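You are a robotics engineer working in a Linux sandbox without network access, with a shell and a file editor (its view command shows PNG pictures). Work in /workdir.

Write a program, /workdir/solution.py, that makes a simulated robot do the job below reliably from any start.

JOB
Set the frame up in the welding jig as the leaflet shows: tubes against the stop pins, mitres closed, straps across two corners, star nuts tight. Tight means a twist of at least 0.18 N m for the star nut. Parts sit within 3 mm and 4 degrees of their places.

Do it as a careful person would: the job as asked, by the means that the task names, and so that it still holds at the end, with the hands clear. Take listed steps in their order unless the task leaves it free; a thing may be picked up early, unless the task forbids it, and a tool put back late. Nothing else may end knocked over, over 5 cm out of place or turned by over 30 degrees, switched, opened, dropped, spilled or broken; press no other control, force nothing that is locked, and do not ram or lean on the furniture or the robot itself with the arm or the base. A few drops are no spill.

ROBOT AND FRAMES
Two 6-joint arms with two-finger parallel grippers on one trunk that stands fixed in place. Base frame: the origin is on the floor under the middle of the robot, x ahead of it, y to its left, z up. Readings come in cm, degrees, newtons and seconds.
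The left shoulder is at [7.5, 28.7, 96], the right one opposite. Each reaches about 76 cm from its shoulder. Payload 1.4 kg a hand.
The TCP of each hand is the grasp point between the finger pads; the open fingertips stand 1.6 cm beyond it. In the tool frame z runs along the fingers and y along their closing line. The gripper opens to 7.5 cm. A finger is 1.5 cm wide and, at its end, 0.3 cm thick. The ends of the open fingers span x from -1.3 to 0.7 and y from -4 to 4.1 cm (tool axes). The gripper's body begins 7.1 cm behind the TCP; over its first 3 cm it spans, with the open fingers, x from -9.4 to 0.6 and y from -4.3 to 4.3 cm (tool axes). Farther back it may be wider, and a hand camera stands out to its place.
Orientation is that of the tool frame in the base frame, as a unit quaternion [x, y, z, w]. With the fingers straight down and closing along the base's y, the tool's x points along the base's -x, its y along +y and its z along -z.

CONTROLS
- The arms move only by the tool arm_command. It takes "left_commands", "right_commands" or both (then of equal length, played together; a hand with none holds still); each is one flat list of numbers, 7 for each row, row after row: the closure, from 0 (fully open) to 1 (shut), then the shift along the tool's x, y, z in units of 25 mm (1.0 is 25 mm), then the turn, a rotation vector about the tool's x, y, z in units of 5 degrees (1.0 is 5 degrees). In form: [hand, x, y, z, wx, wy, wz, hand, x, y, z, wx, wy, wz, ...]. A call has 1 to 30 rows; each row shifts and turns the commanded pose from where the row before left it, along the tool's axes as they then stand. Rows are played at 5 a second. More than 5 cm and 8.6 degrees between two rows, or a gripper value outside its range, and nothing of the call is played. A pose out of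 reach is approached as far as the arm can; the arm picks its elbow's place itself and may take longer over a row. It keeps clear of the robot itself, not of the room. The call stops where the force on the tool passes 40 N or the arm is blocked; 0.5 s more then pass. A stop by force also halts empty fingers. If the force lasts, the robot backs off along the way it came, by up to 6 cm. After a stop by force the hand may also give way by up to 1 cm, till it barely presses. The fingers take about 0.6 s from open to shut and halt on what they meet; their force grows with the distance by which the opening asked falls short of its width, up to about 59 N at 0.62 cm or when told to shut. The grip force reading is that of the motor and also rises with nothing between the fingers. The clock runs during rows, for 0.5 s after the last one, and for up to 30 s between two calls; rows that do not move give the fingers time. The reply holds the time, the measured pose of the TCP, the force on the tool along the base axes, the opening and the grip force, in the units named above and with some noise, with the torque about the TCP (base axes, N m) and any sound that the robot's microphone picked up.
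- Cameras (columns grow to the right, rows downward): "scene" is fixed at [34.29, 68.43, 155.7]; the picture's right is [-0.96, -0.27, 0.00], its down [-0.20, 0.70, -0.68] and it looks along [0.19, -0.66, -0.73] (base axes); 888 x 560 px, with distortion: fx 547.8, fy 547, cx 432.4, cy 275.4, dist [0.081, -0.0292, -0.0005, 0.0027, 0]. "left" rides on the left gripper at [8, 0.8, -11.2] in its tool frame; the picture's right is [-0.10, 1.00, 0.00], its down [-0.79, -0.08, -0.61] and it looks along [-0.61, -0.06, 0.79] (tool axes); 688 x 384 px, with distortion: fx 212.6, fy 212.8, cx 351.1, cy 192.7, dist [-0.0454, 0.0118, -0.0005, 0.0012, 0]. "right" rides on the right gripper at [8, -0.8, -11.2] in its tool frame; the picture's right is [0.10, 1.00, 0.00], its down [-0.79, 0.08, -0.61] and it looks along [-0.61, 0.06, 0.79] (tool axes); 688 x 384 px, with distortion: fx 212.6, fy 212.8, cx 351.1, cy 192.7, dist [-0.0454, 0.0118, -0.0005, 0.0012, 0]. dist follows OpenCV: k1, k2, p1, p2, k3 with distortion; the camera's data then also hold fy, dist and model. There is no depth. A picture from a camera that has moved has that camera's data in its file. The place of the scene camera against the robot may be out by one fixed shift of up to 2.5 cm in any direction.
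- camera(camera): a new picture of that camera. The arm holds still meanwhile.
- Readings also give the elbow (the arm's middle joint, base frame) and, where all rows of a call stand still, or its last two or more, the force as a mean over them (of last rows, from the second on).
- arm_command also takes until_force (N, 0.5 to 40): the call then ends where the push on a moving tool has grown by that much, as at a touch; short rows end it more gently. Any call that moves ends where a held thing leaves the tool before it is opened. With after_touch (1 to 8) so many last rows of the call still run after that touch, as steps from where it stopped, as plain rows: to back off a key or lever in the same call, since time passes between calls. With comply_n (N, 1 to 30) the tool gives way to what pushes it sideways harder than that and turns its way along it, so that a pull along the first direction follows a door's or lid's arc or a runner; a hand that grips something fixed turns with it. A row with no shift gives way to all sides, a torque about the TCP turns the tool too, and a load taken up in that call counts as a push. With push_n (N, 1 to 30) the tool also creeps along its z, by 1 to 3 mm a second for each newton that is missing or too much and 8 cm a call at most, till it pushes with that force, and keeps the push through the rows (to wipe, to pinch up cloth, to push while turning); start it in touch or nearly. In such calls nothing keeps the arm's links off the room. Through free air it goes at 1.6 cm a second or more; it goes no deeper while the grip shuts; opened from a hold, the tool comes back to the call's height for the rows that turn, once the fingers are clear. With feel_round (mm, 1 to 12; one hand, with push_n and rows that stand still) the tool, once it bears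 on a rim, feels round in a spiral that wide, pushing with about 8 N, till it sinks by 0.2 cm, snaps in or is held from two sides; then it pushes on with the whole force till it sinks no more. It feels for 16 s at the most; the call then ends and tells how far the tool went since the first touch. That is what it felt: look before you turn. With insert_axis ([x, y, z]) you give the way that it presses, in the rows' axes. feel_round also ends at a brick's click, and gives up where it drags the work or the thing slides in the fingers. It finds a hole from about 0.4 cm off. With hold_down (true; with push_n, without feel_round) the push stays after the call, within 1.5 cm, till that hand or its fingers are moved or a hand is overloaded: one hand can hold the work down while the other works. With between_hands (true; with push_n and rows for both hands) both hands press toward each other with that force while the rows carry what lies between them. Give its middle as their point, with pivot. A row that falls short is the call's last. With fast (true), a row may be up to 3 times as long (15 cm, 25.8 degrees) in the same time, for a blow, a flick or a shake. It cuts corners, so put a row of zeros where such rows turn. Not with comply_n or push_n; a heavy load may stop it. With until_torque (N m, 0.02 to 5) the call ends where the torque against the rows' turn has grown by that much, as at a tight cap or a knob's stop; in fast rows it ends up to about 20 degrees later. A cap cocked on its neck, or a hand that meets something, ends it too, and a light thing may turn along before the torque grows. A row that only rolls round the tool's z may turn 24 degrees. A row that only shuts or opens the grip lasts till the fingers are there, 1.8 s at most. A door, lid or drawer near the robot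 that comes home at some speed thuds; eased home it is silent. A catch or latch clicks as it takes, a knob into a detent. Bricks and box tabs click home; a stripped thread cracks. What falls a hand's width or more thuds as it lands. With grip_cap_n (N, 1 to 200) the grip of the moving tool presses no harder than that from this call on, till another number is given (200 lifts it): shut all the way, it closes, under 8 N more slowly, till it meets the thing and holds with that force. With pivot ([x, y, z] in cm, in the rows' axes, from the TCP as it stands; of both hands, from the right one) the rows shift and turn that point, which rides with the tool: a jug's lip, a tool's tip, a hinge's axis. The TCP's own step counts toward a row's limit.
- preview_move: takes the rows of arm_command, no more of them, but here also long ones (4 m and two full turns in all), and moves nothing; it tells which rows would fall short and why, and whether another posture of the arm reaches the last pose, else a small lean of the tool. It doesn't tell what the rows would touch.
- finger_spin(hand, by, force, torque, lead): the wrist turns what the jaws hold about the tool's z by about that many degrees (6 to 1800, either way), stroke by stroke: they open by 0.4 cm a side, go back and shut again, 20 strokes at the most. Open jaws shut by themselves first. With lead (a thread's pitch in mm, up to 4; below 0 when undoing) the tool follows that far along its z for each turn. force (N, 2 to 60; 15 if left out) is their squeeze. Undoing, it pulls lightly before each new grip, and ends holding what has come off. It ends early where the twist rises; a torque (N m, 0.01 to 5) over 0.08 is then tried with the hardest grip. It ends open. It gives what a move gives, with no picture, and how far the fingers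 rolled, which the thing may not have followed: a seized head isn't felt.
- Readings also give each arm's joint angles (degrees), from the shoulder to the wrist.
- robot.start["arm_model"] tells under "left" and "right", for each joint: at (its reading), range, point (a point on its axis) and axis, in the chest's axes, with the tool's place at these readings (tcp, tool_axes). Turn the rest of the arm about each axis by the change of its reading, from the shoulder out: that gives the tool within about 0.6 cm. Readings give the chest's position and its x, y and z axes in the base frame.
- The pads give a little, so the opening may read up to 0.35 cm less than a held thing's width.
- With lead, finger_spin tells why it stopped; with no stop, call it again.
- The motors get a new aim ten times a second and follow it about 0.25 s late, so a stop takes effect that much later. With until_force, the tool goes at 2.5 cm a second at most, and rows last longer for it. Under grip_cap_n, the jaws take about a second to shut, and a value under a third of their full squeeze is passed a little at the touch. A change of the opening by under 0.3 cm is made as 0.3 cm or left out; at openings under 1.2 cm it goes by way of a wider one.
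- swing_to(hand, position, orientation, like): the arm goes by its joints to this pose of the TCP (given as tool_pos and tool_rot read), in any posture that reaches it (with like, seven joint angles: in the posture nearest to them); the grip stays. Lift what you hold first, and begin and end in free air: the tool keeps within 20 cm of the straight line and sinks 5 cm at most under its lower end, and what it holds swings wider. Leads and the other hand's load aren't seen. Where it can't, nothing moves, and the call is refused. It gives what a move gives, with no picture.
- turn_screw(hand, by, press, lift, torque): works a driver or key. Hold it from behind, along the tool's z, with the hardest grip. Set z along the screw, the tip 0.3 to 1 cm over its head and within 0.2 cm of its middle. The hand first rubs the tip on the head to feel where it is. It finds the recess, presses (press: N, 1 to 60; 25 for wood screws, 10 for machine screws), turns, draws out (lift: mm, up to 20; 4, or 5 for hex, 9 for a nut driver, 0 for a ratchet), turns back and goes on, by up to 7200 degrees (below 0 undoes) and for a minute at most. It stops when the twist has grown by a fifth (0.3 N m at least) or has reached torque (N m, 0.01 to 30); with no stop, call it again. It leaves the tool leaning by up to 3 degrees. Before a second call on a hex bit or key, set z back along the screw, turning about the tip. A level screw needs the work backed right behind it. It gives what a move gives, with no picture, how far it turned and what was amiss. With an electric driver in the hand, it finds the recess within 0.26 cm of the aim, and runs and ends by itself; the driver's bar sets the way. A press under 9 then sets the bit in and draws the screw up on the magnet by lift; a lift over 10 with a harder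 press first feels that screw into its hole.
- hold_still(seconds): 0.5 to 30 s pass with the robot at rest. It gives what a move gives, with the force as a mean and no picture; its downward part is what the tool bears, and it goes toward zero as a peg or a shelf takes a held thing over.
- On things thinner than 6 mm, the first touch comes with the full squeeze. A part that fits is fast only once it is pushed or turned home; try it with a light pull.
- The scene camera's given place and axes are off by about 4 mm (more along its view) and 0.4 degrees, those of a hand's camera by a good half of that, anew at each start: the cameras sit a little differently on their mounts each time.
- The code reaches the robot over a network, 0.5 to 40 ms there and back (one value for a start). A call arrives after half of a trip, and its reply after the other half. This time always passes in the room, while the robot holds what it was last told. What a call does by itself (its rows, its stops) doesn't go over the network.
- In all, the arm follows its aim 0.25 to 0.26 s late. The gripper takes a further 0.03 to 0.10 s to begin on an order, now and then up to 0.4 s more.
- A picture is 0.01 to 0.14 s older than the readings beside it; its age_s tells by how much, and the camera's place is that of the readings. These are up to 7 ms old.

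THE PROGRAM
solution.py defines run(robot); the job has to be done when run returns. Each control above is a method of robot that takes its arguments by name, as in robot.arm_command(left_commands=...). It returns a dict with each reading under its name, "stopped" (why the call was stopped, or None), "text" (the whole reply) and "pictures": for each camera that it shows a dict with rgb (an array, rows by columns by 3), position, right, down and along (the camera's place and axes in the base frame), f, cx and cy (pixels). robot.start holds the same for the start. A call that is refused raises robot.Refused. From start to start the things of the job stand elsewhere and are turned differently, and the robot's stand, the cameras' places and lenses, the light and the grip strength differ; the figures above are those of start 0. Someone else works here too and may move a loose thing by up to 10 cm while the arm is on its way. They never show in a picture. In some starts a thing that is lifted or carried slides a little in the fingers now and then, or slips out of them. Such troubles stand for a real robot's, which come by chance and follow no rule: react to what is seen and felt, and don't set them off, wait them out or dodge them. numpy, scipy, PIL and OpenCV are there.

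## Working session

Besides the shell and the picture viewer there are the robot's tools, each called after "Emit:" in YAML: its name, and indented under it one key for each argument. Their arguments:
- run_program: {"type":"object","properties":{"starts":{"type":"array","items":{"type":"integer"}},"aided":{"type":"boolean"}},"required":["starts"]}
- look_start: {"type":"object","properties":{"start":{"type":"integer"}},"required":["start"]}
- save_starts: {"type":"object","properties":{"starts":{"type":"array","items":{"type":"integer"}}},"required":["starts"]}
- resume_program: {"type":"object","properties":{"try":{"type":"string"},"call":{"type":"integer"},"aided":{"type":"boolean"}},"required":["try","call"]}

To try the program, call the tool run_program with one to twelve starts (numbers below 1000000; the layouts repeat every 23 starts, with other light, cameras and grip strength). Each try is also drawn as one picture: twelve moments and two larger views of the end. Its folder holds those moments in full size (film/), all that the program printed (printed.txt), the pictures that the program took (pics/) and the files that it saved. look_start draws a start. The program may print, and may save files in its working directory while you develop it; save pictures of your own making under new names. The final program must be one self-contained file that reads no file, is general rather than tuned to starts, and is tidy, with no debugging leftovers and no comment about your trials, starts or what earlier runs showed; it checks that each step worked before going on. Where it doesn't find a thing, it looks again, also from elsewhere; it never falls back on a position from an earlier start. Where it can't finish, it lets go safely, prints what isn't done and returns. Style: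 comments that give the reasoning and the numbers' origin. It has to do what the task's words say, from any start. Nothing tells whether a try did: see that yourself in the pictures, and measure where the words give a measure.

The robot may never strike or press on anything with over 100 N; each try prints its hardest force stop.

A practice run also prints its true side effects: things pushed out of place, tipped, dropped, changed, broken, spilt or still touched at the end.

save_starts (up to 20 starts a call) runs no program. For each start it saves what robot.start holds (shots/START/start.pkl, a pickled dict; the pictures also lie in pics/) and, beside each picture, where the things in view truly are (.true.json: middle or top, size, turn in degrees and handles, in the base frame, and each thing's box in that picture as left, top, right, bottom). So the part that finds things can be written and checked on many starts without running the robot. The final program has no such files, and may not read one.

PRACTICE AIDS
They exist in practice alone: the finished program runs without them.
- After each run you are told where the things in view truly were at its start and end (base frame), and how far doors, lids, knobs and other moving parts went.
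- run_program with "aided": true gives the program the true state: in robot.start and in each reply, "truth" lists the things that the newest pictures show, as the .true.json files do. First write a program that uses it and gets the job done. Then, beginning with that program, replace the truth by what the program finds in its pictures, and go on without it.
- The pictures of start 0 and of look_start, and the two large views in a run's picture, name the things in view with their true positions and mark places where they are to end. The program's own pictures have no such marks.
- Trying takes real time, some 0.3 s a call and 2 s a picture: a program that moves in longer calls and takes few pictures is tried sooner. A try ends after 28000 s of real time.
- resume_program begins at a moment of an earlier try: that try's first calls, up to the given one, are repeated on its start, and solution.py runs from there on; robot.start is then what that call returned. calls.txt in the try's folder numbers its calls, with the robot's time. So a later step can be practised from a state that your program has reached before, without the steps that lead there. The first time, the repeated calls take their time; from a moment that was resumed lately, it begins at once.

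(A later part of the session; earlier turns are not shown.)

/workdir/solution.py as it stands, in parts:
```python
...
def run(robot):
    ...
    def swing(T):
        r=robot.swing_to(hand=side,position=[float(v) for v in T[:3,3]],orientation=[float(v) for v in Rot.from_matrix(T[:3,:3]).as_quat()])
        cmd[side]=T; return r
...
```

```bash
mkdir -p /workdir/src && cd /workdir/src && cat > 00_head.py <<'E'
"""Sets a mitred frame up in the welding jig: pins, tubes, straps, star nuts.

Lengths are in cm and angles in degrees.  All places are given in the jig's frame: its
origin is on the table under the plate's middle, x points away from the yellow edge,
y to the left and z up.  The plate's grid of holes is the yardstick: every picture of a
hand camera that shows it corrects that arm's model.
"""
import cv2
import numpy as np
from scipy import ndimage
from scipy.spatial import ConvexHull
from scipy.spatial.transform import Rotation

DEG = np.pi / 180
UP = np.array([0.0, 0.0, 1.0])


class Trouble(Exception):
    """A step did not go as planned; the caller looks again and tries anew."""


# ---------------------------------------------------------------- poses

def turn(axis, angle):
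    """Rotation matrices about the x, y or z axis (0, 1, 2), for any array of angles."""
    c, s = np.cos(np.multiply(angle, DEG)), np.sin(np.multiply(angle, DEG))
    i, j = (axis + 1) % 3, (axis + 2) % 3
    R = np.zeros(np.shape(angle) + (3, 3))
    R[..., axis, axis], R[..., i, i], R[..., j, j], R[..., i, j], R[..., j, i] = 1, c, c, -s, s
    return R


def pose(R=np.eye(3), p=(0, 0, 0)):
    T = np.zeros(np.broadcast_shapes(np.shape(R)[:-2], np.shape(p)[:-1]) + (4, 4))
    T[..., :3, :3], T[..., :3, 3], T[..., 3, 3] = R, p, 1
    return T


def inverse(T):
    return np.linalg.inv(T)


def apply(T, points):
    return np.asarray(points) @ T[:3, :3].T + T[:3, 3]


def shifted(T, shift):
    T = T.copy()
    T[..., :3, 3] += shift
    return T


def nudged(T, step):
    """T shifted by step[:3] and turned about its own origin by the rotation vector step[3:]."""
    R = cv2.Rodrigues(np.asarray(step[3:], float) * DEG)[0]
    return pose(R @ T[:3, :3], T[:3, 3] + step[:3])


def gap(A, B):
    """The step that nudges A onto B."""
    spin = Rotation.from_matrix(B[:3, :3] @ A[:3, :3].T).as_rotvec(degrees=True)
    return np.r_[B[:3, 3] - A[:3, 3], spin]


def norm(v):
    return np.linalg.norm(v, axis=-1)


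def unit(v):
    return v / np.maximum(norm(v), 1e-9)[..., None]


def heading(v):
    return np.degrees(np.arctan2(v[1], v[0]))


def wrap(angle, period=360):
    return (angle + period / 2) % period - period / 2


def flat(x, y, z, yaw=0.0):
    return pose(turn(2, yaw), (x, y, z))


def circle(count):
    """Unit vectors evenly round the z axis."""
    return turn(2, np.arange(count) * 360 / count)[:, :, 0]


def pointing(yaw, lean=0.0, toward=0.0):
    """Fingers down, turned by yaw, then their tips swung out by lean toward a heading."""
    return turn(2, toward) @ turn(1, -lean) @ turn(2, yaw - toward) @ turn(1, 180)


def slopes(function, count, step=1e-3):
    """A function's value at zero and its Jacobian there."""
    value = function(np.zeros(count))
    return value, np.stack([(function(e) - value) / step for e in np.eye(count) * step], -1)


E
cat > 20_view.py <<'E'
# ---------------------------------------------------------------- pictures

class View:
    """A picture with its lens and its camera's pose T (axes: right, down, along)."""

    def __init__(self, picture):
        self.K = np.array([[picture["f"], 0, picture["cx"]], [0, picture["fy"], picture["cy"]], [0, 0, 1]])
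        self.dist = np.array(picture["dist"], float)
        axes = np.array([picture["right"], picture["down"], picture["along"]]).T
        self.T = pose(Rotation.from_matrix(axes).as_matrix(), picture["position"])
        self.rgb = cv2.GaussianBlur(picture["rgb"].astype(np.float32), (0, 0), 0.7)
        self.grey = self.rgb.mean(-1)
        self.free = np.ones(self.grey.shape, np.float32)     # 0 where the hand itself shows

    def project(self, points, T=None):
        T = self.T if T is None else T
        c = (points - T[:3, 3]) @ T[:3, :3]
        depth = np.maximum(c[..., 2], 1e-3)
        # The lens formula folds back far outside the picture, so such points are held off.
        x, y = np.clip(c[..., 0] / depth, -2.5, 2.5), np.clip(c[..., 1] / depth, -2.5, 2.5)
        k1, k2, p1, p2, k3 = self.dist
        r = x * x + y * y
        gain = 1 + r * (k1 + r * (k2 + r * k3))
        u = x * gain + 2 * p1 * x * y + p2 * (r + 2 * x * x)
        v = y * gain + 2 * p2 * x * y + p1 * (r + 2 * y * y)
        return np.stack([self.K[0, 0] * u + self.K[0, 2], self.K[1, 1] * v + self.K[1, 2]], -1)

    def rays(self, pixels):
        n = cv2.undistortPointsIter(np.array(pixels, float).reshape(-1, 1, 2), self.K, self.dist,
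                                    None, None, (cv2.TERM_CRITERIA_COUNT, 20, 0)).reshape(-1, 2)
        return unit(np.c_[n, np.ones(len(n))] @ self.T[:3, :3].T)

    def ground(self, pixels, z):
        """Where the pixels' rays meet the level z."""
        d = self.rays(pixels)
        return self.T[:3, 3] + d * ((z - self.T[2, 3]) / np.minimum(d[:, 2], -1e-3))[:, None]

    @staticmethod
    def sample(image, pixels):
        """The image between its pixels; 0 outside."""
        uv = pixels.astype(np.float32).reshape(-1, pixels.shape[-2], 2)
        if not uv.size:
            return np.zeros(pixels.shape[:-1] + image.shape[2:])
        out = cv2.remap(image, uv[..., 0], uv[..., 1], cv2.INTER_LINEAR)
        return out.reshape(pixels.shape[:-1] + image.shape[2:])

    def sees(self, points):
        return self.sample(self.free, self.project(points)) > 0.99


def grid(middle, reach, z, step):
    """A square of points at the level z, for looking at a picture as if from above."""
    side = np.arange(-reach, reach + 1e-6, step)
    x, y = np.meshgrid(middle[0] + side, middle[1] + side, indexing="ij")
    return np.stack([x, y, np.full_like(x, z)], -1)


def find_edges(view, image, points, outward, along, reach, T=None):
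    """Seeks, across each piece of outline, the steepest rise of the image toward the outside.

    Returns the pixels found, the outline's normals in the picture and the rise per pixel.
    """
    uv = view.project(points, T)
    tangent = unit(view.project(points + 0.01 * along, T) - uv)
    normal = tangent[:, ::-1] * (1, -1)
    normal *= np.sign(((view.project(points + 0.01 * outward, T) - uv) * normal).sum(1))[:, None]
    steps = np.arange(-reach - 1.5, reach + 1.51, 0.5)
    line = uv[:, None] + steps[:, None] * normal[:, None]
    profile = sum(view.sample(image, line + side * tangent[:, None]) for side in (-0.7, 0, 0.7)) / 3
    rise = 2 * ndimage.gaussian_filter1d(profile, 1.2, axis=1, order=1, mode="nearest")
    if rise.ndim == 3:                      # colour: a change either way counts
        rise = norm(rise)
    clear = ndimage.minimum_filter1d(view.sample(view.free, line), 7, axis=1, mode="nearest") > 0.99
    peak = (rise[:, 1:-1] > rise[:, :-2]) & (rise[:, 1:-1] >= rise[:, 2:]) & clear[:, 1:-1]
    merit = peak * rise[:, 1:-1] * np.exp(-0.5 * (steps[1:-1] / reach) ** 2)
    i, k = np.arange(len(uv)), merit.argmax(1) + 1
    a, b, c = rise[i, k - 1], rise[i, k], rise[i, k + 1]
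    offset = steps[k] + 0.25 * np.clip((a - c) / np.minimum(a - 2 * b + c, -1e-9), -2, 2)
    return uv + offset[:, None] * normal, normal, np.where(merit.max(1) > 0, b, 0)


def robust_step(misses, jacobian, weights, prior, drift, scale):
    """Least squares that discounts misses beyond scale pixels.

    prior is the information on the unknowns beforehand, drift how far they have left their
    prior mean.  Returns the step, the information that the misses add and their weights.
    """
    step = np.zeros(jacobian.shape[1])
    for _ in range(6):
        w = weights / (1 + ((misses + jacobian @ step) / scale) ** 2) ** 1.5
        info = (jacobian * w[:, None]).T @ jacobian
        step = -np.linalg.solve(info + prior, jacobian.T @ (w * misses) + prior @ drift)
    return step, info, w


# ---------------------------------------------------------------- seeing the plate

def dark_spots(view, middle, reach, z):
    """Places at the level z that are darker than a ring round them, as the holes are."""
    points = grid(middle, reach, z, 0.2)
    uv = view.project(points)
    shade = cv2.GaussianBlur(np.log(view.sample(view.grey, uv) + 6), (0, 0), 1.7)
    ring = np.stack([np.roll(shade, tuple(d), (0, 1)) for d in np.rint(circle(8)[:, :2] * 7).astype(int)])
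    depth = (np.sort(ring, 0)[1] - shade) * (ndimage.minimum_filter(view.sample(view.free, uv), 9) > 0.99)
    peaks = (depth == ndimage.maximum_filter(depth, 11)) & (depth > 0.2)
    return points[peaks], uv[peaks]


def lay_grid(spots, yaws, scales, reach):
    """The best ways to lay the plate's holes on the spots: (score, yaw, scale, middle)."""
    low = spots[:, :2].min(0) - 40
    field = np.ones(np.ceil((spots[:, :2].max(0) + 40 - low) / 0.2).astype(int), np.uint8)
    field[tuple(np.rint((spots[:, :2] - low) / 0.2).astype(int).T)] = 0
    field = np.exp(-(cv2.distanceTransform(field, cv2.DIST_L2, 5) * 0.2 / 0.9) ** 2)
    ways = []
    for yaw in yaws:
        for scale in scales:
            holes = (HOLES @ turn(2, yaw).T)[:, :2] * scale
            middles = (spots[:, None, :2] - holes).reshape(-1, 2)
            middles = middles[norm(middles) < reach]
            if len(middles):
                cells = np.rint((middles[:, None] + holes - low) / 0.2).astype(int)
                score = field[cells[..., 0], cells[..., 1]].sum(1)
                ways.append((score.max(), yaw, scale, middles[score.argmax()]))
    return sorted(ways, key=lambda way: -way[0])


def fit_spots(view, T, pixels, holes, prior):
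    """Moves the camera pose T so that the holes fall on the pixels where they were seen."""
    start = T
    for scale in (12, 4, 2):
        misses, J = slopes(lambda s: (view.project(holes, nudged(T, s)) - pixels).ravel(), 6)
        T = nudged(T, robust_step(misses, J, np.ones(len(misses)), prior, gap(start, T), scale)[0])
    return T


def fit_rims(view, T, holes, expected, prior):
    """Fits the camera pose T to the holes' rims: (pose, information, holes that agree)."""
    outward = np.tile(circle(16), (len(holes), 1))
    centres = np.repeat(holes, 16, 0)
    # Blur makes dark holes look smaller, so their radius is a seventh unknown.
    prior7, widen = np.diag(np.full(7, 1 / 0.04 ** 2)), 0.0
    prior7[:6, :6] = prior
    for reach in (3, 2, 1.5):
        rims = centres + (HOLE_RADIUS + widen) * outward
        found, normal, rise = find_edges(view, view.grey, rims, outward, np.cross(UP, outward), reach, T)
        misses, J = slopes(lambda s: ((view.project(rims + s[6] * outward, nudged(T, s[:6])) - found)
                                      * normal).sum(1), 7)
        step, info, w = robust_step(misses, J, np.clip(rise / 3 - 0.5, 0, 1), prior7,
                                    np.r_[gap(expected, T), widen], reach / 2.5)
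        T, widen = nudged(T, step[:6]), widen + step[6]
    info = info[:6, :6] - np.outer(info[:6, 6], info[6, :6]) / (info[6, 6] + prior7[6, 6])
    return T, info, w.reshape(-1, 16).mean(1) > 0.4


def yellow_edge(view, T):
    """How much yellower the plate's near edge is than its far edge, with the camera at T."""
    def yellowness(x):
        points = np.c_[np.full(15, x), np.linspace(-12, 12, 15), np.full(15, PLATE_TOP)]
        rgb = view.sample(view.rgb, view.project(points, T)) + 6
        return np.percentile(np.log(rgb[:, 1] / rgb[:, 2]), 70)
    return yellowness(0.3 - PLATE_HALF[0]) - yellowness(PLATE_HALF[0] - 0.6)


def search_plate(view, z):
    """The camera's pose over the plate, wherever that stands at about the level z, or None."""
    spots, pixels = dark_spots(view, view.ground([(view.K[0, 2], 110)], z)[0], 36, z)
    if len(spots) < 12:
        return None
    # Readings that are 6 degrees out stretch the view from above by up to a tenth.
    loose = np.diag(1 / np.array([4.0, 4, 4, 6, 6, 6]) ** 2)
    best, most = None, 14           # a grid laid one step beside the true one explains fewer
    for _, yaw, scale, middle in lay_grid(spots, np.arange(-90, 90, 3), (0.9, 0.95, 1, 1.05, 1.1), 200)[:6]:
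        for half_turn in (0, 180):
            plate = flat(*middle, z - PLATE_TOP, yaw + half_turn)
            apart = norm(apply(plate, HOLES * (scale, scale, 1))[:, None] - spots)
            near = apart.min(1) < 1.3
            T = fit_spots(view, inverse(plate) @ view.T, pixels[apart.argmin(1)[near]], HOLES[near], loose)
            T, _, agree = fit_rims(view, T, HOLES, T, loose)
            if agree.sum() > most and yellow_edge(view, T) > 0.3:
                best, most = T, agree.sum()
    return best


def sight_plate(view, holes, spread):
    """Corrects view.T, whose covariance is spread, by the holes; returns the information won."""
    holes = holes[view.sees(holes)]
    # Holes that are seen flatter than 14 degrees are slits of two pixels or so.
    holes = holes[unit(view.T[:3, 3] - holes)[:, 2] > 0.25]
    if len(holes) < 3:
        return None
    prior, T = inverse(spread), view.T
    spots, pixels = dark_spots(view, (0, 0), 17, PLATE_TOP)
    ways = lay_grid(spots, (-3, -1.5, 0, 1.5, 3), (1,), 2.3) if len(spots) else []   # under half a pitch
    if ways and ways[0][0] > 2.5:
        apart = norm(apply(flat(*ways[0][3], 0, ways[0][1]), holes)[:, None] - spots)
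        near = apart.min(1) < 1.0
        if near.sum() >= 3:
            T = fit_spots(view, T, pixels[apart.argmin(1)[near]], holes[near], prior / 4)
    T, _, agree = fit_rims(view, T, holes, view.T, prior)
    if agree.sum() < 3:
        return None
    view.T, info, agree = fit_rims(view, T, holes[agree], view.T, prior)
    view.holes = int(agree.sum())
    return info


E
cat > 10_parts.py <<'E'
# ---------------------------------------------------------------- the jig and its parts

PLATE_TOP, PLATE_HALF, HOLE_RADIUS = 2.7, (10.0, 15.0), 0.8
STUDS = np.array([(-2.5, 7.5), (2.5, -7.5)])
HOLES = np.array([(x, y, PLATE_TOP) for x in np.arange(-7.5, 8, 5) for y in np.arange(-12.5, 13, 5)
                  if norm(STUDS - (x, y)).min() > 1])


E
cat > 30_arm.py <<'E'
# ---------------------------------------------------------------- the arms

# Link lengths and the elbow's built-in bend, from robot.start["arm_model"].  Joints here
# are: swivel, shoulder, elbow, wrist pitch, wrist yaw and roll, signed alike for both arms.
SHOULDER_OUT, UPPER_ARM, FOREARM, WRIST_LINK, ELBOW_BEND = 2.0, 26.4, 25.22, 7.4, 13.77
WRIST = np.array([-4.4, 0.0, -16.63])       # where yaw and roll axes cross, in the tool's frame
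JOINT_LOW = np.array([-140, -85, ELBOW_BEND, -88, -88, -118])
JOINT_HIGH = np.array([140, 118, 175, 88, 88, 118])
# A moving joint trails its aim by its friction over its stiffness (measured, degrees).
TRAIL = np.array([0.26, 0.75, 0.52, 0.36, 0.38, 0.44])
FULL_OPENING = 7.5

# What the readings miss, as mean and spread of each unknown: the mount's shift and tilt,
# the joints' zero points, their sag under gravity, the gears' play, the camera's seat, and
# a remainder in each joint that lasts only while the posture does.
MOUNT, ZERO, SAG, PLAY, SEAT, REST = (slice(0, 6), slice(6, 12), slice(12, 16), slice(16, 22),
                                      slice(22, 28), slice(28, 34))
ERROR_MEAN = np.r_[np.zeros(12), 0.3, 0.2, 0.6, -0.4, 0.18, 0.05, 0.03, 0.02, 0.06, 0.05, np.zeros(12)]
ERROR_SPREAD = np.r_[3, 3, 1.5, 1, 1, 4, 0.3, 1, 1, 3, 3, 3, 0.3, 0.4, 0.4, 0.3, 0.05, [0.03] * 5,
                     [0.25] * 3, [0.25] * 3, 0.06, 0.06, 0.08, 0.1, 0.1, 0.1]


def forward(q):
    """The tool's pose from the arm's mount, by the joints' readings."""
    swivel, shoulder, elbow, pitch, yaw, roll = q
    slopes_ = np.array([shoulder, shoulder + elbow - ELBOW_BEND, shoulder + elbow + pitch]) * DEG
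    links = np.array([UPPER_ARM, FOREARM, WRIST_LINK])
    plane = turn(2, swivel)
    R = plane @ turn(1, shoulder + elbow + pitch) @ turn(0, yaw) @ turn(2, roll)
    return pose(R, plane @ (SHOULDER_OUT + links @ np.sin(slopes_), 0, links @ np.cos(slopes_)) - R @ WRIST)


def backward(T):
    """The joints (elbow up) for any array of tool poses from the mount; NaN out of reach."""
    R = T[..., :3, :3]
    wrist = T[..., :3, 3] + R @ WRIST
    swivel = np.degrees(np.arctan2(wrist[..., 1], wrist[..., 0]))
    M = turn(2, -swivel) @ R
    slope = np.arctan2(M[..., 0, 2], M[..., 2, 2]) % (2 * np.pi)
    out = norm(wrist[..., :2]) - SHOULDER_OUT - WRIST_LINK * np.sin(slope)
    high = wrist[..., 2] - WRIST_LINK * np.cos(slope)
    cosine = (out ** 2 + high ** 2 - UPPER_ARM ** 2 - FOREARM ** 2) / (2 * UPPER_ARM * FOREARM)
    bend = np.arccos(np.where(abs(cosine) <= 1, cosine, np.nan))
    shoulder = np.arctan2(out, high) - np.arctan2(FOREARM * np.sin(bend), UPPER_ARM + FOREARM * cosine)
    elbow = bend + ELBOW_BEND * DEG
    return np.stack([swivel * DEG, shoulder, elbow, slope - shoulder - elbow,
                     -np.arcsin(np.clip(M[..., 1, 2], -1, 1)), np.arctan2(M[..., 1, 0], M[..., 1, 1])], -1) / DEG


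def joint_room(q):
    """Degrees to the nearest joint's end; a straight elbow counts half, as it gives no reach."""
    room = np.minimum(q - JOINT_LOW, JOINT_HIGH - q) * (1, 1, 0.5, 1, 1, 1)
    return np.nan_to_num(room.min(-1), nan=-99)


class Arm:
    """One arm with its hand and camera, and a Kalman filter of what its readings miss."""

    def __init__(self, robot, side):
        self.robot, self.side = robot, side
        self.sign = 1 if side == "left" else -1
        model = robot.start["arm_model"][side]
        self.mount = pose(p=(*model["point"][0][:2], robot.start["chest position"][2]))
        self.opening = self.asked = FULL_OPENING
        self.note(robot.start)
        axes = Rotation.from_matrix(np.array(model["tool_axes"]).T).as_matrix()
        self.camera = inverse(pose(axes, robot.start[side + "_tool_pos"])) @ View(robot.start["pictures"][side]).T
        self.base = self.mount                   # the mount in the jig's frame, once that is found
        self.errors, self.spread = ERROR_MEAN.copy(), np.diag(ERROR_SPREAD ** 2)
        self.slack = np.zeros(6)                 # on which flank of its gear each joint lies, -1 to 1
        self.q_seen = self.q
        self.aim = None                          # the commanded pose, where it is known

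    # ---- readings and the model

    def note(self, reply):
        """Takes in a reply.  The joints read to 0.1 degree only; the tool's place refines them."""
        j = reply[self.side + "_joint angles"]
        q = np.array([-self.sign * j[0], j[1], j[3], j[4], -self.sign * (j[5] - 90), -self.sign * j[6]])
        place = np.array(reply[self.side + "_tool_pos"]) - self.mount[:3, 3]
        miss, J = slopes(lambda s: forward(q + s)[:3, 3] - place, 6)
        self.q = q - np.linalg.solve(J.T @ J + 0.1 * np.eye(6), J.T @ miss)
        self.opening, self.reply = reply[self.side + "_opening"], reply
        return reply

    def bent(self, q, errors):
        """What the joints truly are beyond their readings q."""
        upper, fore, hand = np.sin(np.radians([q[..., 1], q[..., 1] + q[..., 2] - ELBOW_BEND, q[..., 1:4].sum(-1)]))
        none = np.zeros_like(upper)
        weight = np.stack([none, upper + 0.6 * fore + 0.1 * hand, fore + 0.2 * hand, hand,
                           np.sin(q[..., 4] * DEG), none], -1)
        return errors[ZERO] + errors[REST] + weight * np.r_[0, errors[SAG], 0] - errors[PLAY] * self.slack

    def tool(self, q=None, errors=None):
        """The tool's true pose at the readings q, or now."""
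        q, errors = self.q if q is None else q, self.errors if errors is None else errors
        return nudged(self.base, errors[MOUNT]) @ forward(q + self.bent(q, errors))

    def lens(self, errors=None):
        """The camera's true pose in the tool's frame."""
        return nudged(self.camera, (self.errors if errors is None else errors)[SEAT])

    def joints(self, T):
        """The readings at which the tool truly is at T (any array of poses)."""
        true = backward(inverse(nudged(self.base, self.errors[MOUNT])) @ T)
        return true - self.bent(true - self.errors[ZERO], self.errors)

    def picture(self):
        view = View(self.robot.camera(camera=self.side)["pictures"][self.side])
        # The camera's place is given more finely than the joints are.
        read = inverse(self.mount) @ view.T @ inverse(self.camera)
        miss, J = slopes(lambda s: gap(read, forward(self.q + s)), 6)
        self.q = self.q - np.linalg.solve(J.T @ J + 0.003 * np.eye(6), J.T @ miss)
        view.T = self.tool() @ self.lens()
        view.free = hand_mask(view, self.lens(), self.opening)
        return view

    def learn(self, view, holes):
        """Corrects the view's pose and the arm's model by the holes; says whether any were seen."""
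        keep = np.ones(len(self.errors))
        keep[REST] = np.exp(-norm(self.q - self.q_seen) / 15 - 0.3)
        self.q_seen = self.q
        self.errors = ERROR_MEAN + keep * (self.errors - ERROR_MEAN)
        self.spread = self.spread * np.outer(keep, keep) + np.diag((1 - keep ** 2) * ERROR_SPREAD ** 2)
        view.T = expected = self.tool() @ self.lens()
        _, H = slopes(lambda s: gap(expected, self.tool(errors=self.errors + s) @ self.lens(self.errors + s)),
                      len(self.errors))
        doubt = H @ self.spread @ H.T
        info = sight_plate(view, holes, doubt)
        if info is not None:
            gain = self.spread @ H.T @ inverse(doubt)
            self.errors = self.errors + gain @ gap(expected, view.T)
            self.spread = self.spread - gain @ (doubt - inverse(inverse(doubt) + info)) @ gain.T
        view.tool = view.T @ inverse(self.lens())
        return info is not None

    def anchor(self, view):
        """Finds the plate anywhere in a view and takes its frame from then on; says whether it did."""
        T = search_plate(view, TABLE_GUESS + PLATE_TOP)
        if T is None:
            return False
        # The mount stands upright, so only the place and the heading are taken over.
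        seen = view.T @ inverse(T)
        self.base = inverse(flat(seen[0, 3], seen[1, 3], TABLE_GUESS, heading(seen[:3, 0]))) @ self.mount
        return self.learn(view, HOLES)

    # ---- moving

    def swing(self, q):
        """Goes to the readings q through free air, which also fixes the commanded pose anew."""
        T = self.mount @ forward(q)
        s = -self.sign
        like = [s * q[0], q[1], 0, q[2], q[3], 90 + s * q[4], s * q[5]]
        before = self.q
        try:
            reply = self.note(self.robot.swing_to(
                hand=self.side, position=T[:3, 3].tolist(), like=[float(a) for a in like],
                orientation=Rotation.from_matrix(T[:3, :3]).as_quat().tolist()))
        except self.robot.Refused as refusal:
            raise Trouble(f"the {self.side} arm may not swing there: {refusal}")
        self.slack = np.clip(self.slack + (self.q - before) / 0.2, -1, 1)
        self.aim = None if reply["stopped"] else forward(q)

    def send(self, aims, openings=None, **options):
        """Plays joint aims as rows, five a second."""
        if self.aim is None:
            self.aim = forward(self.q)
        openings = np.broadcast_to(self.asked if openings is None else openings, len(aims))
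        rows = []
        for q, opening in zip(aims, openings):
            step = inverse(self.aim) @ forward(q)
            # Rows count to two decimals; rounding here keeps the commanded pose known exactly.
            row = np.round(gap(pose(), step) / (2.5, 2.5, 2.5, 5, 5, 5), 2)
            self.aim = self.aim @ nudged(pose(), row * (2.5, 2.5, 2.5, 5, 5, 5))
            rows.append([round(1 - opening / FULL_OPENING, 2), *row])
        self.asked = openings[-1]
        for first in range(0, len(rows), 30):
            try:
                reply = self.note(self.robot.arm_command(
                    **{self.side + "_commands": np.ravel(rows[first:first + 30]).tolist()}, **options))
            except self.robot.Refused as refusal:
                self.aim = None
                raise Trouble(f"the {self.side} arm refused a move: {refusal}")
            if reply["stopped"]:
                self.aim = None
                raise Trouble(f"the {self.side} arm was stopped: {reply['stopped']}")

    def follow(self, path, openings=None, rest=True):
        """Leads the joints along a path of readings, aiming ahead of each by what it trails."""
        path = np.array(path)
        if joint_room(path).min() < 0.5:
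            raise Trouble(f"the {self.side} arm cannot reach there")
        before, lead, aims = self.q, np.zeros(6), []
        passed = self.q.copy()
        for q in path:
            moves = abs(q - passed) > 0.04
            lead = np.where(moves, np.sign(q - passed), lead)
            self.slack = np.clip(self.slack + (q - before) / 0.2, -1, 1)
            passed, before = np.where(moves, q, passed), q
            aims.append(q + lead * TRAIL)
        if rest:        # a row to arrive, then the aim goes back to where friction holds both ways
            aims += [aims[-1], path[-1]]
        self.send(np.clip(aims, JOINT_LOW + 0.3, JOINT_HIGH - 0.3), openings)

    def glide(self, T, speed=8.0):
        """Moves the tool straight to T at about speed cm/s, easing in and out."""
        start = self.tool()
        step = gap(start, T)
        count = int(np.ceil(max(norm(step[:3]) / (speed / 5), norm(step[3:]) / 4.0, 1)))
        share = np.arange(1, count + 1) / count
        share = 0.5 * share + 0.5 * share ** 2 * (3 - 2 * share)
        self.follow(self.joints(np.array([nudged(start, s * step) for s in share])))

    def settle(self, T, within=0.08, point=(0, 0, 0), tries=6):
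        """Corrects till a point of the tool is that near to where T has it; height counts half."""
        for _ in range(tries):
            now = self.tool()
            miss = (apply(T, point) - apply(now, point)) * (1, 1, 0.5)
            if norm(miss) < within and norm(gap(now, T)[3:]) < 1.0:
                return True
            # Each joint that moves stops a little at random, so the fewest are moved that help.
            _, J = slopes(lambda s: np.r_[apply(self.tool(self.q + s), point) * (1, 1, 0.5),
                                          0.08 * gap(now, self.tool(self.q + s))[3:]], 6)
            want = np.r_[miss, 0.08 * gap(now, T)[3:]]
            best = None
            for chosen in (np.array([n >> j & 1 for j in range(6)], bool) for n in range(1, 64)):
                step = np.zeros(6)
                step[chosen] = np.linalg.solve(J[:, chosen].T @ J[:, chosen] + 0.002 * np.eye(chosen.sum()),
                                               J[:, chosen].T @ want)
                cost = norm(J @ step - want) ** 2 + ((0.1 * norm(J.T)[chosen]) ** 2).sum()
                if best is None or cost < best[0]:
                    best = cost, step
            step = best[1]
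            flank = np.where(abs(step) > 0.04, np.sign(step), self.slack)
            self.follow([self.q + step + (flank - self.slack) * self.errors[PLAY]])
        return False

    def grip(self, opening):
        """Opens or shuts the fingers to this width while the arm stands; returns the width read."""
        self.send([self.q], opening)
        return self.opening


E
cat > 15_hand.py <<'E'
TABLE_GUESS = 74.0


def hand_mask(view, lens, opening):
    free = np.ones(view.grey.shape, np.float32)
    h = opening / 2
    solids = [np.array([(x, s * y, z) for x, y, z in [(0.8, h - 0.1, 1.8), (-1.4, h - 0.1, 1.8), (0.8, h + 0.5, 1.8), (-1.4, h + 0.5, 1.8),
                                                     (0.8, h - 0.1, -7), (-9.4, h - 0.1, -7), (0.8, h + 2.8, -6), (-9.4, h + 2.8, -6)]]) for s in (1, -1)]
    solids.append(np.array([(x, y, z) for x in (0.7, -9.4) for y in (-4.6, 4.6) for z in (-6.8, -14)]))
    for solid in solids:
        cv2.fillConvexPoly(free, cv2.convexHull(np.rint(view.project(solid, lens)).astype(np.int32)), 0)
    return free


E
cat > ../dev/build.sh <<'E'
#!/bin/bash
# build.sh [main-file]: library + given main (or the real one)
cd /workdir
if [ -n "$1" ]; then cat src/[0-8]*.py "$1" > solution.py; else cat src/*.py > solution.py; fi
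cat src/[0-8]*.py > dev/lib.py
python3 -m py_compile solution.py
E
chmod +x ../dev/build.sh; cd ../dev; ./build.sh
cat > a5.py <<'E'
from lib import *
import pickle,time
np.set_printoptions(suppress=True,precision=2,linewidth=200)
class Fake:
    def __init__(s,start): s.start=start
    def camera(s,camera): return {'pictures':{camera:s.p}}
s,log=pickle.load(open(f'../runs/005_start23/log.pkl','rb'))
R=Fake(s)
for side in ('left','right'):
    a=Arm(R,side); first=True; n=0
    for tag,sd,qc,rd,p in log[1:]:
        if sd!=side: continue
        q0=a.q; a.note(rd); a.slack=np.clip(a.slack+(a.q-q0)/0.2,-1,1)
        if p is None: continue
        R.p=p; t=time.time(); v=a.picture(); T0=a.tool()
        if first:
            ok=a.anchor(v); first=not ok; print('anchor',ok,time.time()-t,inverse(a.base)[:3,3]+a.mount[:3,3])
        else:
            ok=a.learn(v,HOLES); n+=1
            if n<12 or n>26: print(tag,ok,getattr(v,'holes',0),gap(T0,v.tool),round(time.time()-t,2))
    print(a.errors)
E
python3 a5.py
```

```text
anchor True 0.42963528633117676 [51.32 -1.22 74.  ]
rand True 13 [-0.56 -0.8   0.17 -0.95  0.3   0.46] 0.04
rand True 18 [ 0.06  0.01 -0.02  0.28 -0.28 -0.01] 0.04
rand True 12 [-0.03  0.   -0.1   0.07  0.11  0.05] 0.04
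rand True 19 [ 0.03  0.1  -0.24  0.11 -0.06  0.08] 0.04
rand True 18 [-0.02 -0.07  0.04 -0.08  0.1  -0.01] 0.04
loop True 19 [-0.01 -0.03  0.05 -0.04 -0.02 -0.02] 0.04
loop True 18 [ 0.02 -0.    0.   -0.01 -0.01  0.03] 0.04
loop True 19 [-0.02 -0.01 -0.03 -0.01  0.05 -0.01] 0.04
loop True 20 [-0.01  0.01 -0.02  0.05  0.04  0.02] 0.04
rand True 18 [-0.06  0.01  0.02  0.03  0.03 -0.03] 0.04
rand True 15 [ 0.02  0.03 -0.01  0.03 -0.04  0.06] 0.04
rand True 14 [-0.04  0.01 -0.06  0.06  0.13 -0.03] 0.04
rand True 21 [ 0.01  0.01 -0.    0.02 -0.04  0.  ] 0.04
rand True 13 [ 0.01  0.03 -0.02  0.07 -0.    0.04] 0.04
rand True 18 [ 0.   -0.04 -0.   -0.09 -0.02 -0.05] 0.04
rand True 15 [-0.03 -0.   -0.    0.03  0.03 -0.04] 0.04
rand True 13 [ 0.01  0.01 -0.01  0.    0.    0.02] 0.04
rand True 17 [ 0.   -0.02  0.03 -0.05 -0.02 -0.01] 0.04
[-0.02 -3.4  -0.04 -0.03 -1.08  2.26  0.01  0.48 -0.31  2.65  0.47  2.08  0.35  0.27  0.7  -0.54  0.16  0.05  0.02  0.02  0.07  0.04  0.43 -0.28 -0.36 -0.2   0.02  0.07 -0.01 -0.01 -0.01  0.01  0.02
  0.01]
anchor True 0.3309495449066162 [50.11  0.21 74.  ]
rand True 19 [ 0.3  -0.26  0.05  0.06 -0.33  0.05] 0.04
rand True 19 [-0.06  0.01 -0.19  0.27 -0.14  0.01] 0.04
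rand True 13 [-0.03  0.    0.03  0.06  0.04 -0.05] 0.04
rand True 21 [ 0.07 -0.04  0.01 -0.02 -0.14 -0.06] 0.04
rand True 16 [-0.02 -0.01 -0.08  0.01  0.06  0.02] 0.04
loop True 14 [ 0.02 -0.02 -0.03 -0.03  0.01 -0.02] 0.04
loop True 15 [-0.01  0.01  0.    0.01  0.    0.05] 0.04
loop True 20 [ 0.    0.    0.04  0.03 -0.04  0.01] 0.04
loop True 18 [ 0.01 -0.01 -0.02 -0.01 -0.01 -0.02] 0.04
rand True 15 [-0.04 -0.   -0.03 -0.04  0.03 -0.01] 0.04
rand True 19 [ 0.04 -0.01  0.03  0.   -0.08 -0.02] 0.04
rand True 15 [-0.   -0.01 -0.   -0.01 -0.   -0.02] 0.04
rand True 16 [-0.    0.   -0.   -0.03 -0.    0.03] 0.04
rand True 21 [ 0.    0.01 -0.    0.05  0.01 -0.02] 0.04
rand True 17 [ 0.01 -0.01  0.01 -0.02 -0.03 -0.  ] 0.04
rand True 14 [-0.03  0.01 -0.02 -0.03  0.06  0.06] 0.04
rand True 22 [ 0.01 -0.    0.    0.03 -0.01 -0.05] 0.04
rand True 16 [ 0.01 -0.01  0.01  0.02 -0.03 -0.01] 0.04
[-0.17 -2.77  0.16  0.05 -0.83  3.59  0.02  0.18  0.03 -1.96  1.71  3.22  0.34  0.17  0.57 -0.55  0.17  0.03  0.03  0.02  0.05  0.04  0.07 -0.07 -0.18 -0.05 -0.1   0.04 -0.01  0.   -0.01 -0.02 -0.01
  0.01]
```

```bash
cd /workdir/dev && cat > e4.py <<'E'
import pickle
def viewpoint(arm, target, distance, roll=0.0, off=14.0):
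    origin = nudged(arm.base, arm.errors[MOUNT])[:3, 3]
    az = heading(np.subtract(target, origin))
    for lean in np.arange(0, 70, 3.0):
        R = pointing(az + roll, lean, az)
        T = pose(R, target - R @ (arm.camera[:3, 3] + distance * np.array([-np.sin(off * DEG), 0, np.cos(off * DEG)])))
        if joint_room(arm.joints(T)) > 4:
            return T
def run(robot):
    np.set_printoptions(suppress=True,precision=2,linewidth=200)
    arms={s:Arm(robot,s) for s in ('left','right')}; log=[]
    truth={}
    for t in robot.start['truth']: truth[(t['name'],tuple(t['centre']))]=t
    class Spy:
        def __init__(s): s.start=robot.start; s.Refused=robot.Refused
        def __getattr__(s,k): return getattr(robot,k)
        def camera(s,camera):
            r=robot.camera(camera=camera); s.last=r['pictures'][camera]
            for t in r.get('truth',[]): truth[(t['name'],tuple(t['centre']))]=t
            return r
    spy=Spy()
    for a in arms.values(): a.robot=spy
    def look(a,tag,first=False):
        v=a.picture(); T0=a.tool(); ok=a.anchor(v) if first else a.learn(v,HOLES)
        if not first: print(tag,a.side,ok,getattr(v,'holes',0),gap(T0,v.tool))
        log.append(dict(tag=tag,side=a.side,pic=spy.last,T=v.T,lens=a.lens(),opening=a.opening,ok=ok)); return ok
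    park=lambda a:a.swing(np.array([a.sign*45,5,92,75,0,0.]))
    for a in arms.values(): park(a)
    for side,a in arms.items():
        a.swing(a.joints(viewpoint(a,np.array([46,10,76.]),42)))
        if not look(a,'anchor',True): print('NO ANCHOR'); return
        for d,roll,p in ((26,60,(0,0,2.7)),(26,-60,(0,0,2.7))):
            T=viewpoint(a,np.array(p)+(0,4*a.sign,0),d,roll,22)
            a.swing(a.joints(T)); look(a,'calib')
        for p in ((-2,30*a.sign,0),(12,28*a.sign,0)):
            a.swing(a.joints(viewpoint(a,np.array(p,float),40))); look(a,'survey')
        W=nudged(a.base,a.errors[MOUNT])@inverse(shifted(a.mount,(0.9*a.sign,-0.3,0)))
        for (name,c),t in list(truth.items()):
            if ('tube' in name)!=(side=='left') or 'holder' in name or 'gear' in name or 'leaflet' in name: continue
            p=apply(W,c); o=W[:3,3]+W[:3,:3]@a.mount[:3,3]; az=heading(p-o); best=None
            for lean in np.arange(0,60,4.):
                for yaw in ([az,az+40,az-40] if 'pin' in name or 'nut' in name else [t['yaw']+heading(W[:3,0])+k for k in (0,180)]):
                    R=pointing(yaw,lean,az); T=pose(R,p-R@(0,0,7.0))
                    if best is None and joint_room(a.joints(T))>3 and T[2,3]>5.5: best=T
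            if best is None: print('no reach',name,c); continue
            high=shifted(best,(0,0,5))
            if joint_room(a.joints(high))<1: high=viewpoint(a,p,32)
            a.swing(a.joints(high)); a.glide(best); look(a,name); a.glide(high)
        log.append(dict(tag='W',side=side,W=W))
        park(a)
    if GEOM:
        l,r=arms['left'],arms['right']
        for yaw,op in ((0,7.5),(0,2.5),(60,2.5),(-90,2.5),(-90,7.5),(-140,2.5)):
            T=pose(pointing(yaw),(-8,8,14))
            if joint_room(l.joints(T))<2: print('skip',yaw); continue
            l.swing(l.joints(T)); l.grip(op); look(l,'own')
            c=apply(l.tool(),(-2,0,-4)); R=pointing(60,40,60); U=pose(R,c-R@(r.camera[:3,3]+30*np.array([-.35,0,.94])))
            R=pointing(65,60,65); U=pose(R,c-R@(r.camera[:3,3]+28*np.array([-.35,0,.94])))
            print(U[:3,3],r.joints(U))
            r.swing(r.joints(U)); look(r,'other'); log[-1].update(tool=l.tool(),op=l.opening); park(r)
        l.grip(0); look(l,'own'); l.grip(1.2); look(l,'own');l.grip(4); look(l,'own')
    pickle.dump((truth,log),open('log.pkl','wb'))
E
(cat e4.py; echo "GEOM=True") > m.py; ./build.sh dev/m.py
```

```text
(no output)
```

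Emit:
run_program:
  starts: [7]
  aided: true

```text
start 7: the program ran to its end; ended at 112 s after 108 calls; force stops 0; side effects: none; picture: runs/008_start7/film.png
truly, at the start (base frame, cm): red stop pin middle [57.5, 3.8, 76.2], turned -141.0 degrees; red stop pin middle [70.5, -4.0, 76.2], turned -48.0 degrees; red stop pin middle [53.8, -9.5, 76.2], turned -91.0 degrees; red stop pin middle [51.9, -20.3, 76.2], turned -54.0 degrees; long mitred tube middle [63.3, 48.2, 75.0], turned -69.0 degrees; long mitred tube middle [52.7, 52.8, 75.0], turned -90.0 degrees; short mitred tube middle [40.4, 57.4, 75.0], turned -123.0 degrees; short mitred tube middle [35.8, 43.5, 75.0], turned 27.0 degrees; corner strap middle [43.9, 0.0, 74.5], turned 58.0 degrees; corner strap middle [51.3, 1.8, 74.5], turned -90.0 degrees; star nut middle [43.7, -23.2, 75.0], turned -139.0 degrees; star nut middle [45.4, -16.2, 75.0], turned -47.0 degrees; large gear wheel middle [52.5, -72.2, 74.8], turned -90.0 degrees
truly, at the end (base frame, cm): red stop pin middle [70.5, -4.0, 76.2], turned -48.0 degrees; red stop pin middle [53.8, -9.5, 76.2], turned -91.0 degrees; red stop pin middle [51.9, -20.3, 76.2], turned -54.0 degrees; long mitred tube middle [63.3, 48.2, 75.0], turned -69.0 degrees; long mitred tube middle [52.7, 52.8, 75.0], turned -90.0 degrees; short mitred tube middle [40.4, 57.4, 75.0], turned -123.0 degrees; short mitred tube middle [35.8, 43.5, 75.0], turned 27.0 degrees; corner strap middle [43.9, 0.0, 74.5], turned 58.0 degrees; corner strap middle [51.3, 1.8, 74.5], turned -90.0 degrees; star nut middle [43.7, -23.2, 75.0], turned -139.0 degrees; star nut middle [45.4, -16.2, 75.0], turned -47.0 degrees; welding jig leaflet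 middle [82.1, 23.6, 87.3], turned -83.0 degrees; stop pin holder middle [58.5, -8.2, 75.2], turned -90.0 degrees; large gear wheel middle [52.5, -72.2, 74.8], turned -90.0 degrees
calib left True 17 [-0.74  0.84 -0.32  0.18 -0.01  0.55]
calib left True 14 [-0.05 -0.36  0.02  0.04 -0.04 -0.15]
survey left True 15 [ 0.25  0.2  -0.05 -0.1   0.15  0.25]
survey left True 9 [ 0.08 -0.22 -0.15 -0.15  0.2  -0.28]
long mitred tube left True 3 [-0.07  0.12 -0.05  0.13  0.06  0.06]
long mitred tube left False 0 [ 0.03  0.01  0.01  0.03 -0.07  0.02]
short mitred tube left False 0 [ 0.  0.  0.  0. -0.  0.]
short mitred tube left True 14 [ 0.06 -0.15  0.02 -0.34  0.17 -0.13]
calib right True 20 [ 0.26 -0.57 -0.03 -0.45 -0.04 -0.48]
calib right True 19 [ 0.14  0.06  0.07  0.09  0.08 -0.02]
survey right True 20 [ 0.86 -0.02  0.53 -0.4  -0.77 -0.47]
survey right True 22 [ 0.35  0.47  1.2   0.96 -1.33  0.21]
red stop pin right True 20 [-0.58 -0.21 -1.26 -1.1   1.5  -0.1 ]
red stop pin right False 0 [ 0.18  0.01  0.34  0.23 -0.48 -0.01]
red stop pin right True 21 [-0.41 -0.09 -0.3  -0.24  0.81  0.25]
red stop pin right True 15 [-0.12 -0.05 -0.13 -0.11  0.13  0.11]
corner strap right True 7 [ 0.21  0.21  0.01  0.44 -0.37 -0.07]
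corner strap right True 11 [ 0.08  0.06  0.   -0.02 -0.09 -0.05]
star nut right True 17 [ 0.13 -0.13 -0.12 -0.3   0.37 -0.18]
star nut right True 19 [ 0.08  0.13 -0.04  0.19 -0.07  0.13]
own left True 18 [ 0.03 -0.07  0.03 -0.04 -0.07 -0.13]
[-12.87  -4.54  24.47] [ 51.03  27.    89.14   5.57 -12.7   -7.86]
other right True 6 [ 0.07 -0.02 -0.08 -0.13  0.05 -0.08]
own left True 16 [-0.01  0.03 -0.01  0.06  0.03  0.04]
[-12.77  -4.57  24.28] [ 50.94  27.07  89.43   5.22 -12.86  -7.9 ]
other right True 6 [-0.01  0.05  0.04  0.03 -0.02  0.06]
own left True 13 [ 0.02 -0.04  0.07 -0.1  -0.04 -0.  ]
[-13.74  -2.87  23.66] [ 53.22  28.97  88.05   4.48 -10.84  -6.68]
other right True 6 [ 0.01  0.01 -0.01 -0.04  0.    0.  ]
own left True 16 [ 0.09  0.02 -0.01  0.14 -0.1   0.04]
[-14.67  -5.99  23.46] [ 51.75  22.73  97.91   1.05 -12.11  -7.42]
other right True 6 [ 0.   -0.01 -0.06 -0.09  0.06 -0.01]
own left True 15 [-0.   -0.02 -0.   -0.02 -0.   -0.02]
[-14.66  -6.1   23.51] [ 51.64  22.48  98.1    1.01 -12.22  -7.47]
other right True 6 [-0.    0.02  0.01 -0.    0.01  0.02]
skip -140
own left True 14 [-0.   -0.02  0.   -0.03  0.01 -0.01]
own left True 13 [-0.   -0.02  0.   -0.02  0.   -0.02]
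own left True 15 [ 0.02  0.01 -0.    0.03 -0.04 -0.01]
```

```bash
cd /workdir/dev && cat > show.py <<'E'
from lib import *
import pickle
np.set_printoptions(suppress=True,precision=2,linewidth=200)
def canvas(rgb,k): return cv2.resize(np.clip(rgb,0,255).astype(np.uint8)[...,::-1],None,fx=k,fy=k,interpolation=cv2.INTER_CUBIC)
def dots(im,uv,k,col=(0,255,0),r=1):
    for u,v in uv.reshape(-1,2):
        if abs(u)<2000 and abs(v)<2000: cv2.circle(im,(int(((u+.5)*k-.5)*16),int(((v+.5)*k-.5)*16)),int(r*16),col,-1,cv2.LINE_AA,4)
def tile(ims,n,path='/tmp/a.png'):
    ims=list(ims)
    while len(ims)%n: ims.append(ims[0]*0)
    cv2.imwrite(path,np.vstack([np.hstack(ims[i:i+n]) for i in range(0,len(ims),n)]))
def mkview(e):
    v=View(e['pic']); v.T=e['T']; v.free=hand_mask(v,e['lens'],e['opening']); v.tool=v.T@inverse(e['lens']); return v
E
cat > a6.py <<'E'
from show import *
truth,log=pickle.load(open('../runs/008_start7/log.pkl','rb'))
L=[e for e in log if e.get('side')=='right' and 'pic' in e]
ims=[]
for e in [L[i] for i in (0,3,4,5)]:
    v=mkview(e); im=canvas(e['pic']['rgb'],1.3); dots(im,v.project(HOLES[:,None]+circle(8)*.8),1.3,r=.5); ims.append(im)
tile(ims,2)
E
python3 a6.py
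```

```text
(no output)
```

View /tmp/a.png

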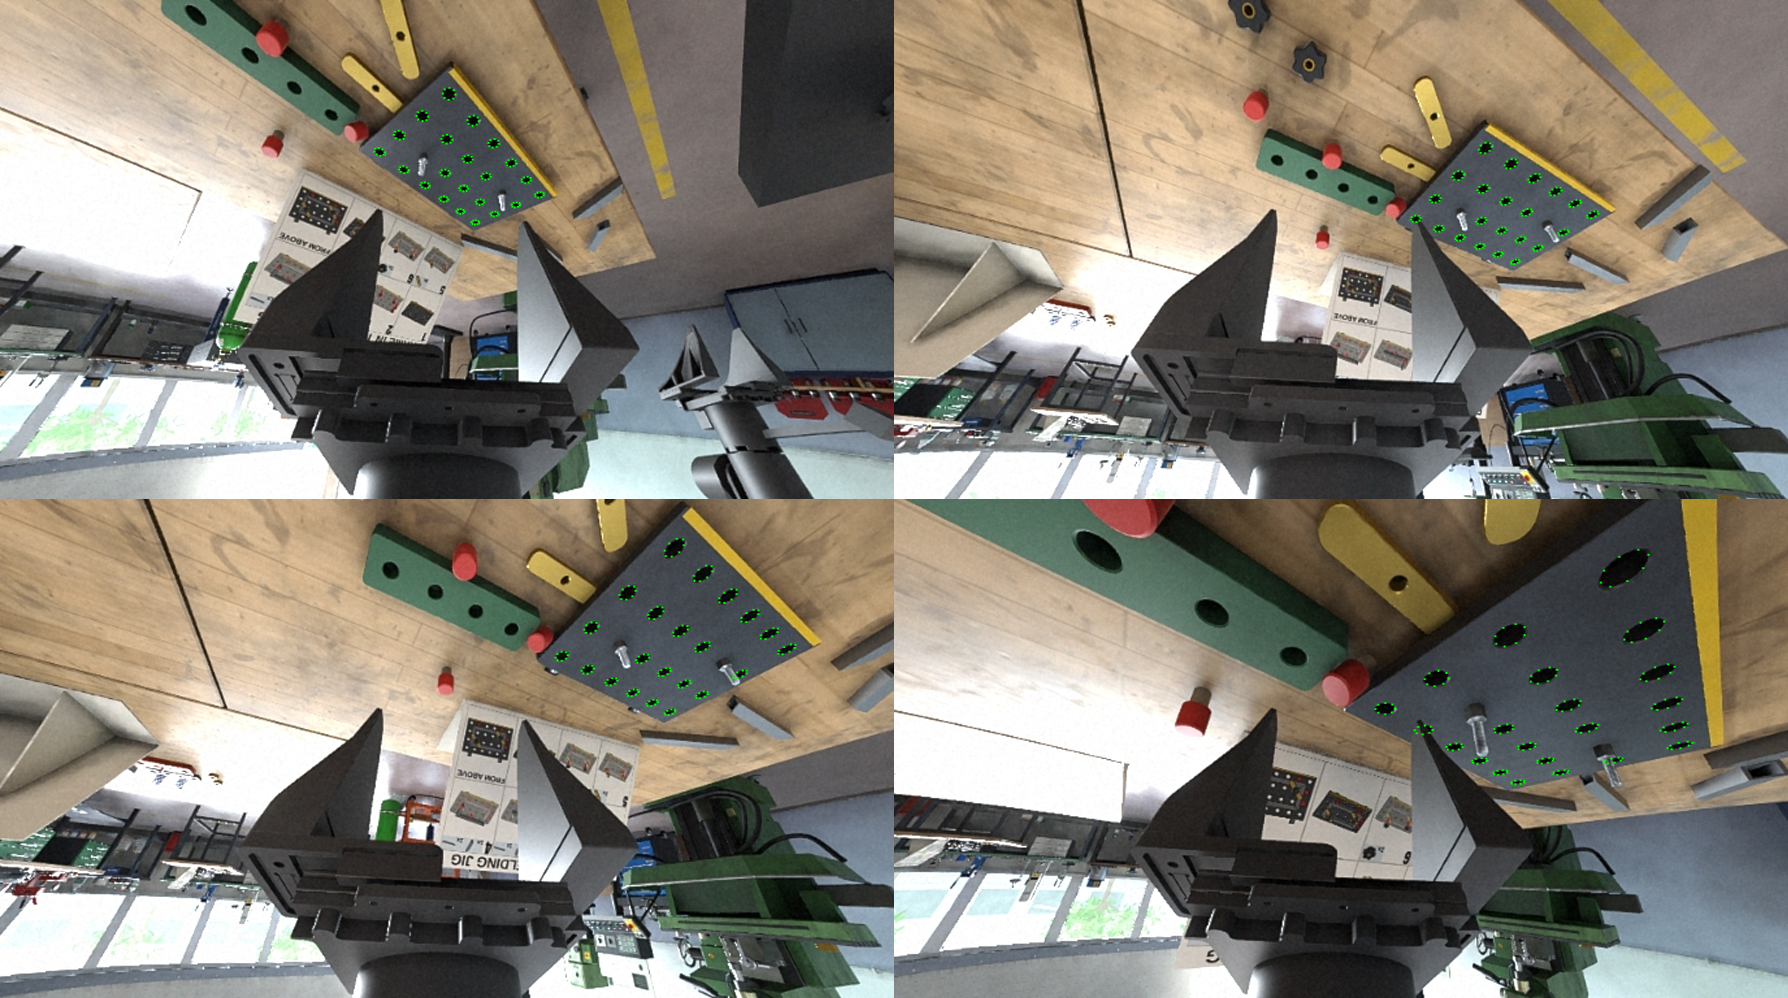

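```bash
cd /workdir/dev && cat > a7.py <<'E'
from show import *
truth,log=pickle.load(open('../runs/008_start7/log.pkl','rb'))
s=pickle.load(open('../shots/7/start.pkl','rb'))
class F: start=s
a=Arm(F,'right')
for e in log:
    if e.get('side')=='right' and 'pic' in e:
        v=View(e['pic']); Tr=inverse(a.mount)@v.T@inverse(a.camera); q=backward(Tr)
        print(e['tag'][:8],q.round(1),round(q[1:4].sum()),e['ok'])
ims=[]
for e in [e for e in log if e['tag']=='other']:
    v=mkview(e); c=v.project(apply(e['tool'],[(-2,0,-6)]))[0]; k=4
    im=canvas(e['pic']['rgb'],k); dots(im,v.project(apply(e['tool'],[(0,0,0),(0,0,1.6),(8,.8,-11.2),(-9.4,4.3,-7.1),(-9.4,-4.3,-7.1),(.6,4.3,-7.1),(.6,-4.3,-7.1)])),k,r=2)
    x,y=int(c[0]*k),int(c[1]*k); im=cv2.copyMakeBorder(im,500,500,500,500,0); ims.append(cv2.rotate(im[y+220:y+780,x+200:x+800],cv2.ROTATE_180))
tile(ims,3)
E
python3 a7.py
```

```text
anchor [46.  29.3 55.  73.1 -0.   0.7] 157 True
calib [ 47.7  63.5  34.6  60.    0.3 -57.2] 158 True
calib [44.2 62.9 37.1 55.7 -0.8 58.9] 156 True
survey [25.6 33.3 53.8 81.1  0.   2.1] 168 True
survey [22.  54.  23.8 84.3 -0.7 -0.6] 162 True
red stop [32.4 70.5 29.1 54.9 -1.4 -2.6] 155 True
red stop [21.  75.2 26.3 35.6 -1.4 -2.1] 137 False
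red stop [22.1 67.2 30.3 72.4 -1.5 -3.2] 170 True
red stop [10.8 65.6 32.6 79.2 -1.1 -3. ] 177 True
corner s [ 38.2  67.4  34.9  74.7  -1.5 -22.2] 177 True
corner s [ 37.4  63.1  44.3  58.3  -0.8 -55.3] 166 True
star nut [ 8.7 46.8 72.4 63.2 -0.6 -3.3] 182 True
star nut [17.9 53.6 59.4 69.  -1.3 -3.3] 182 True
other [ 51.2  26.   90.1   5.7 -12.5  -7.5] 122 True
other [ 51.1  26.2  90.3   5.3 -12.7  -7.4] 122 True
other [ 53.5  28.1  89.1   4.7 -10.5  -6.3] 122 True
other [ 51.7  21.9  97.6   1.4 -12.   -6.9] 121 True
other [ 51.6  21.5  97.8   1.6 -11.8  -7.1] 121 True
```

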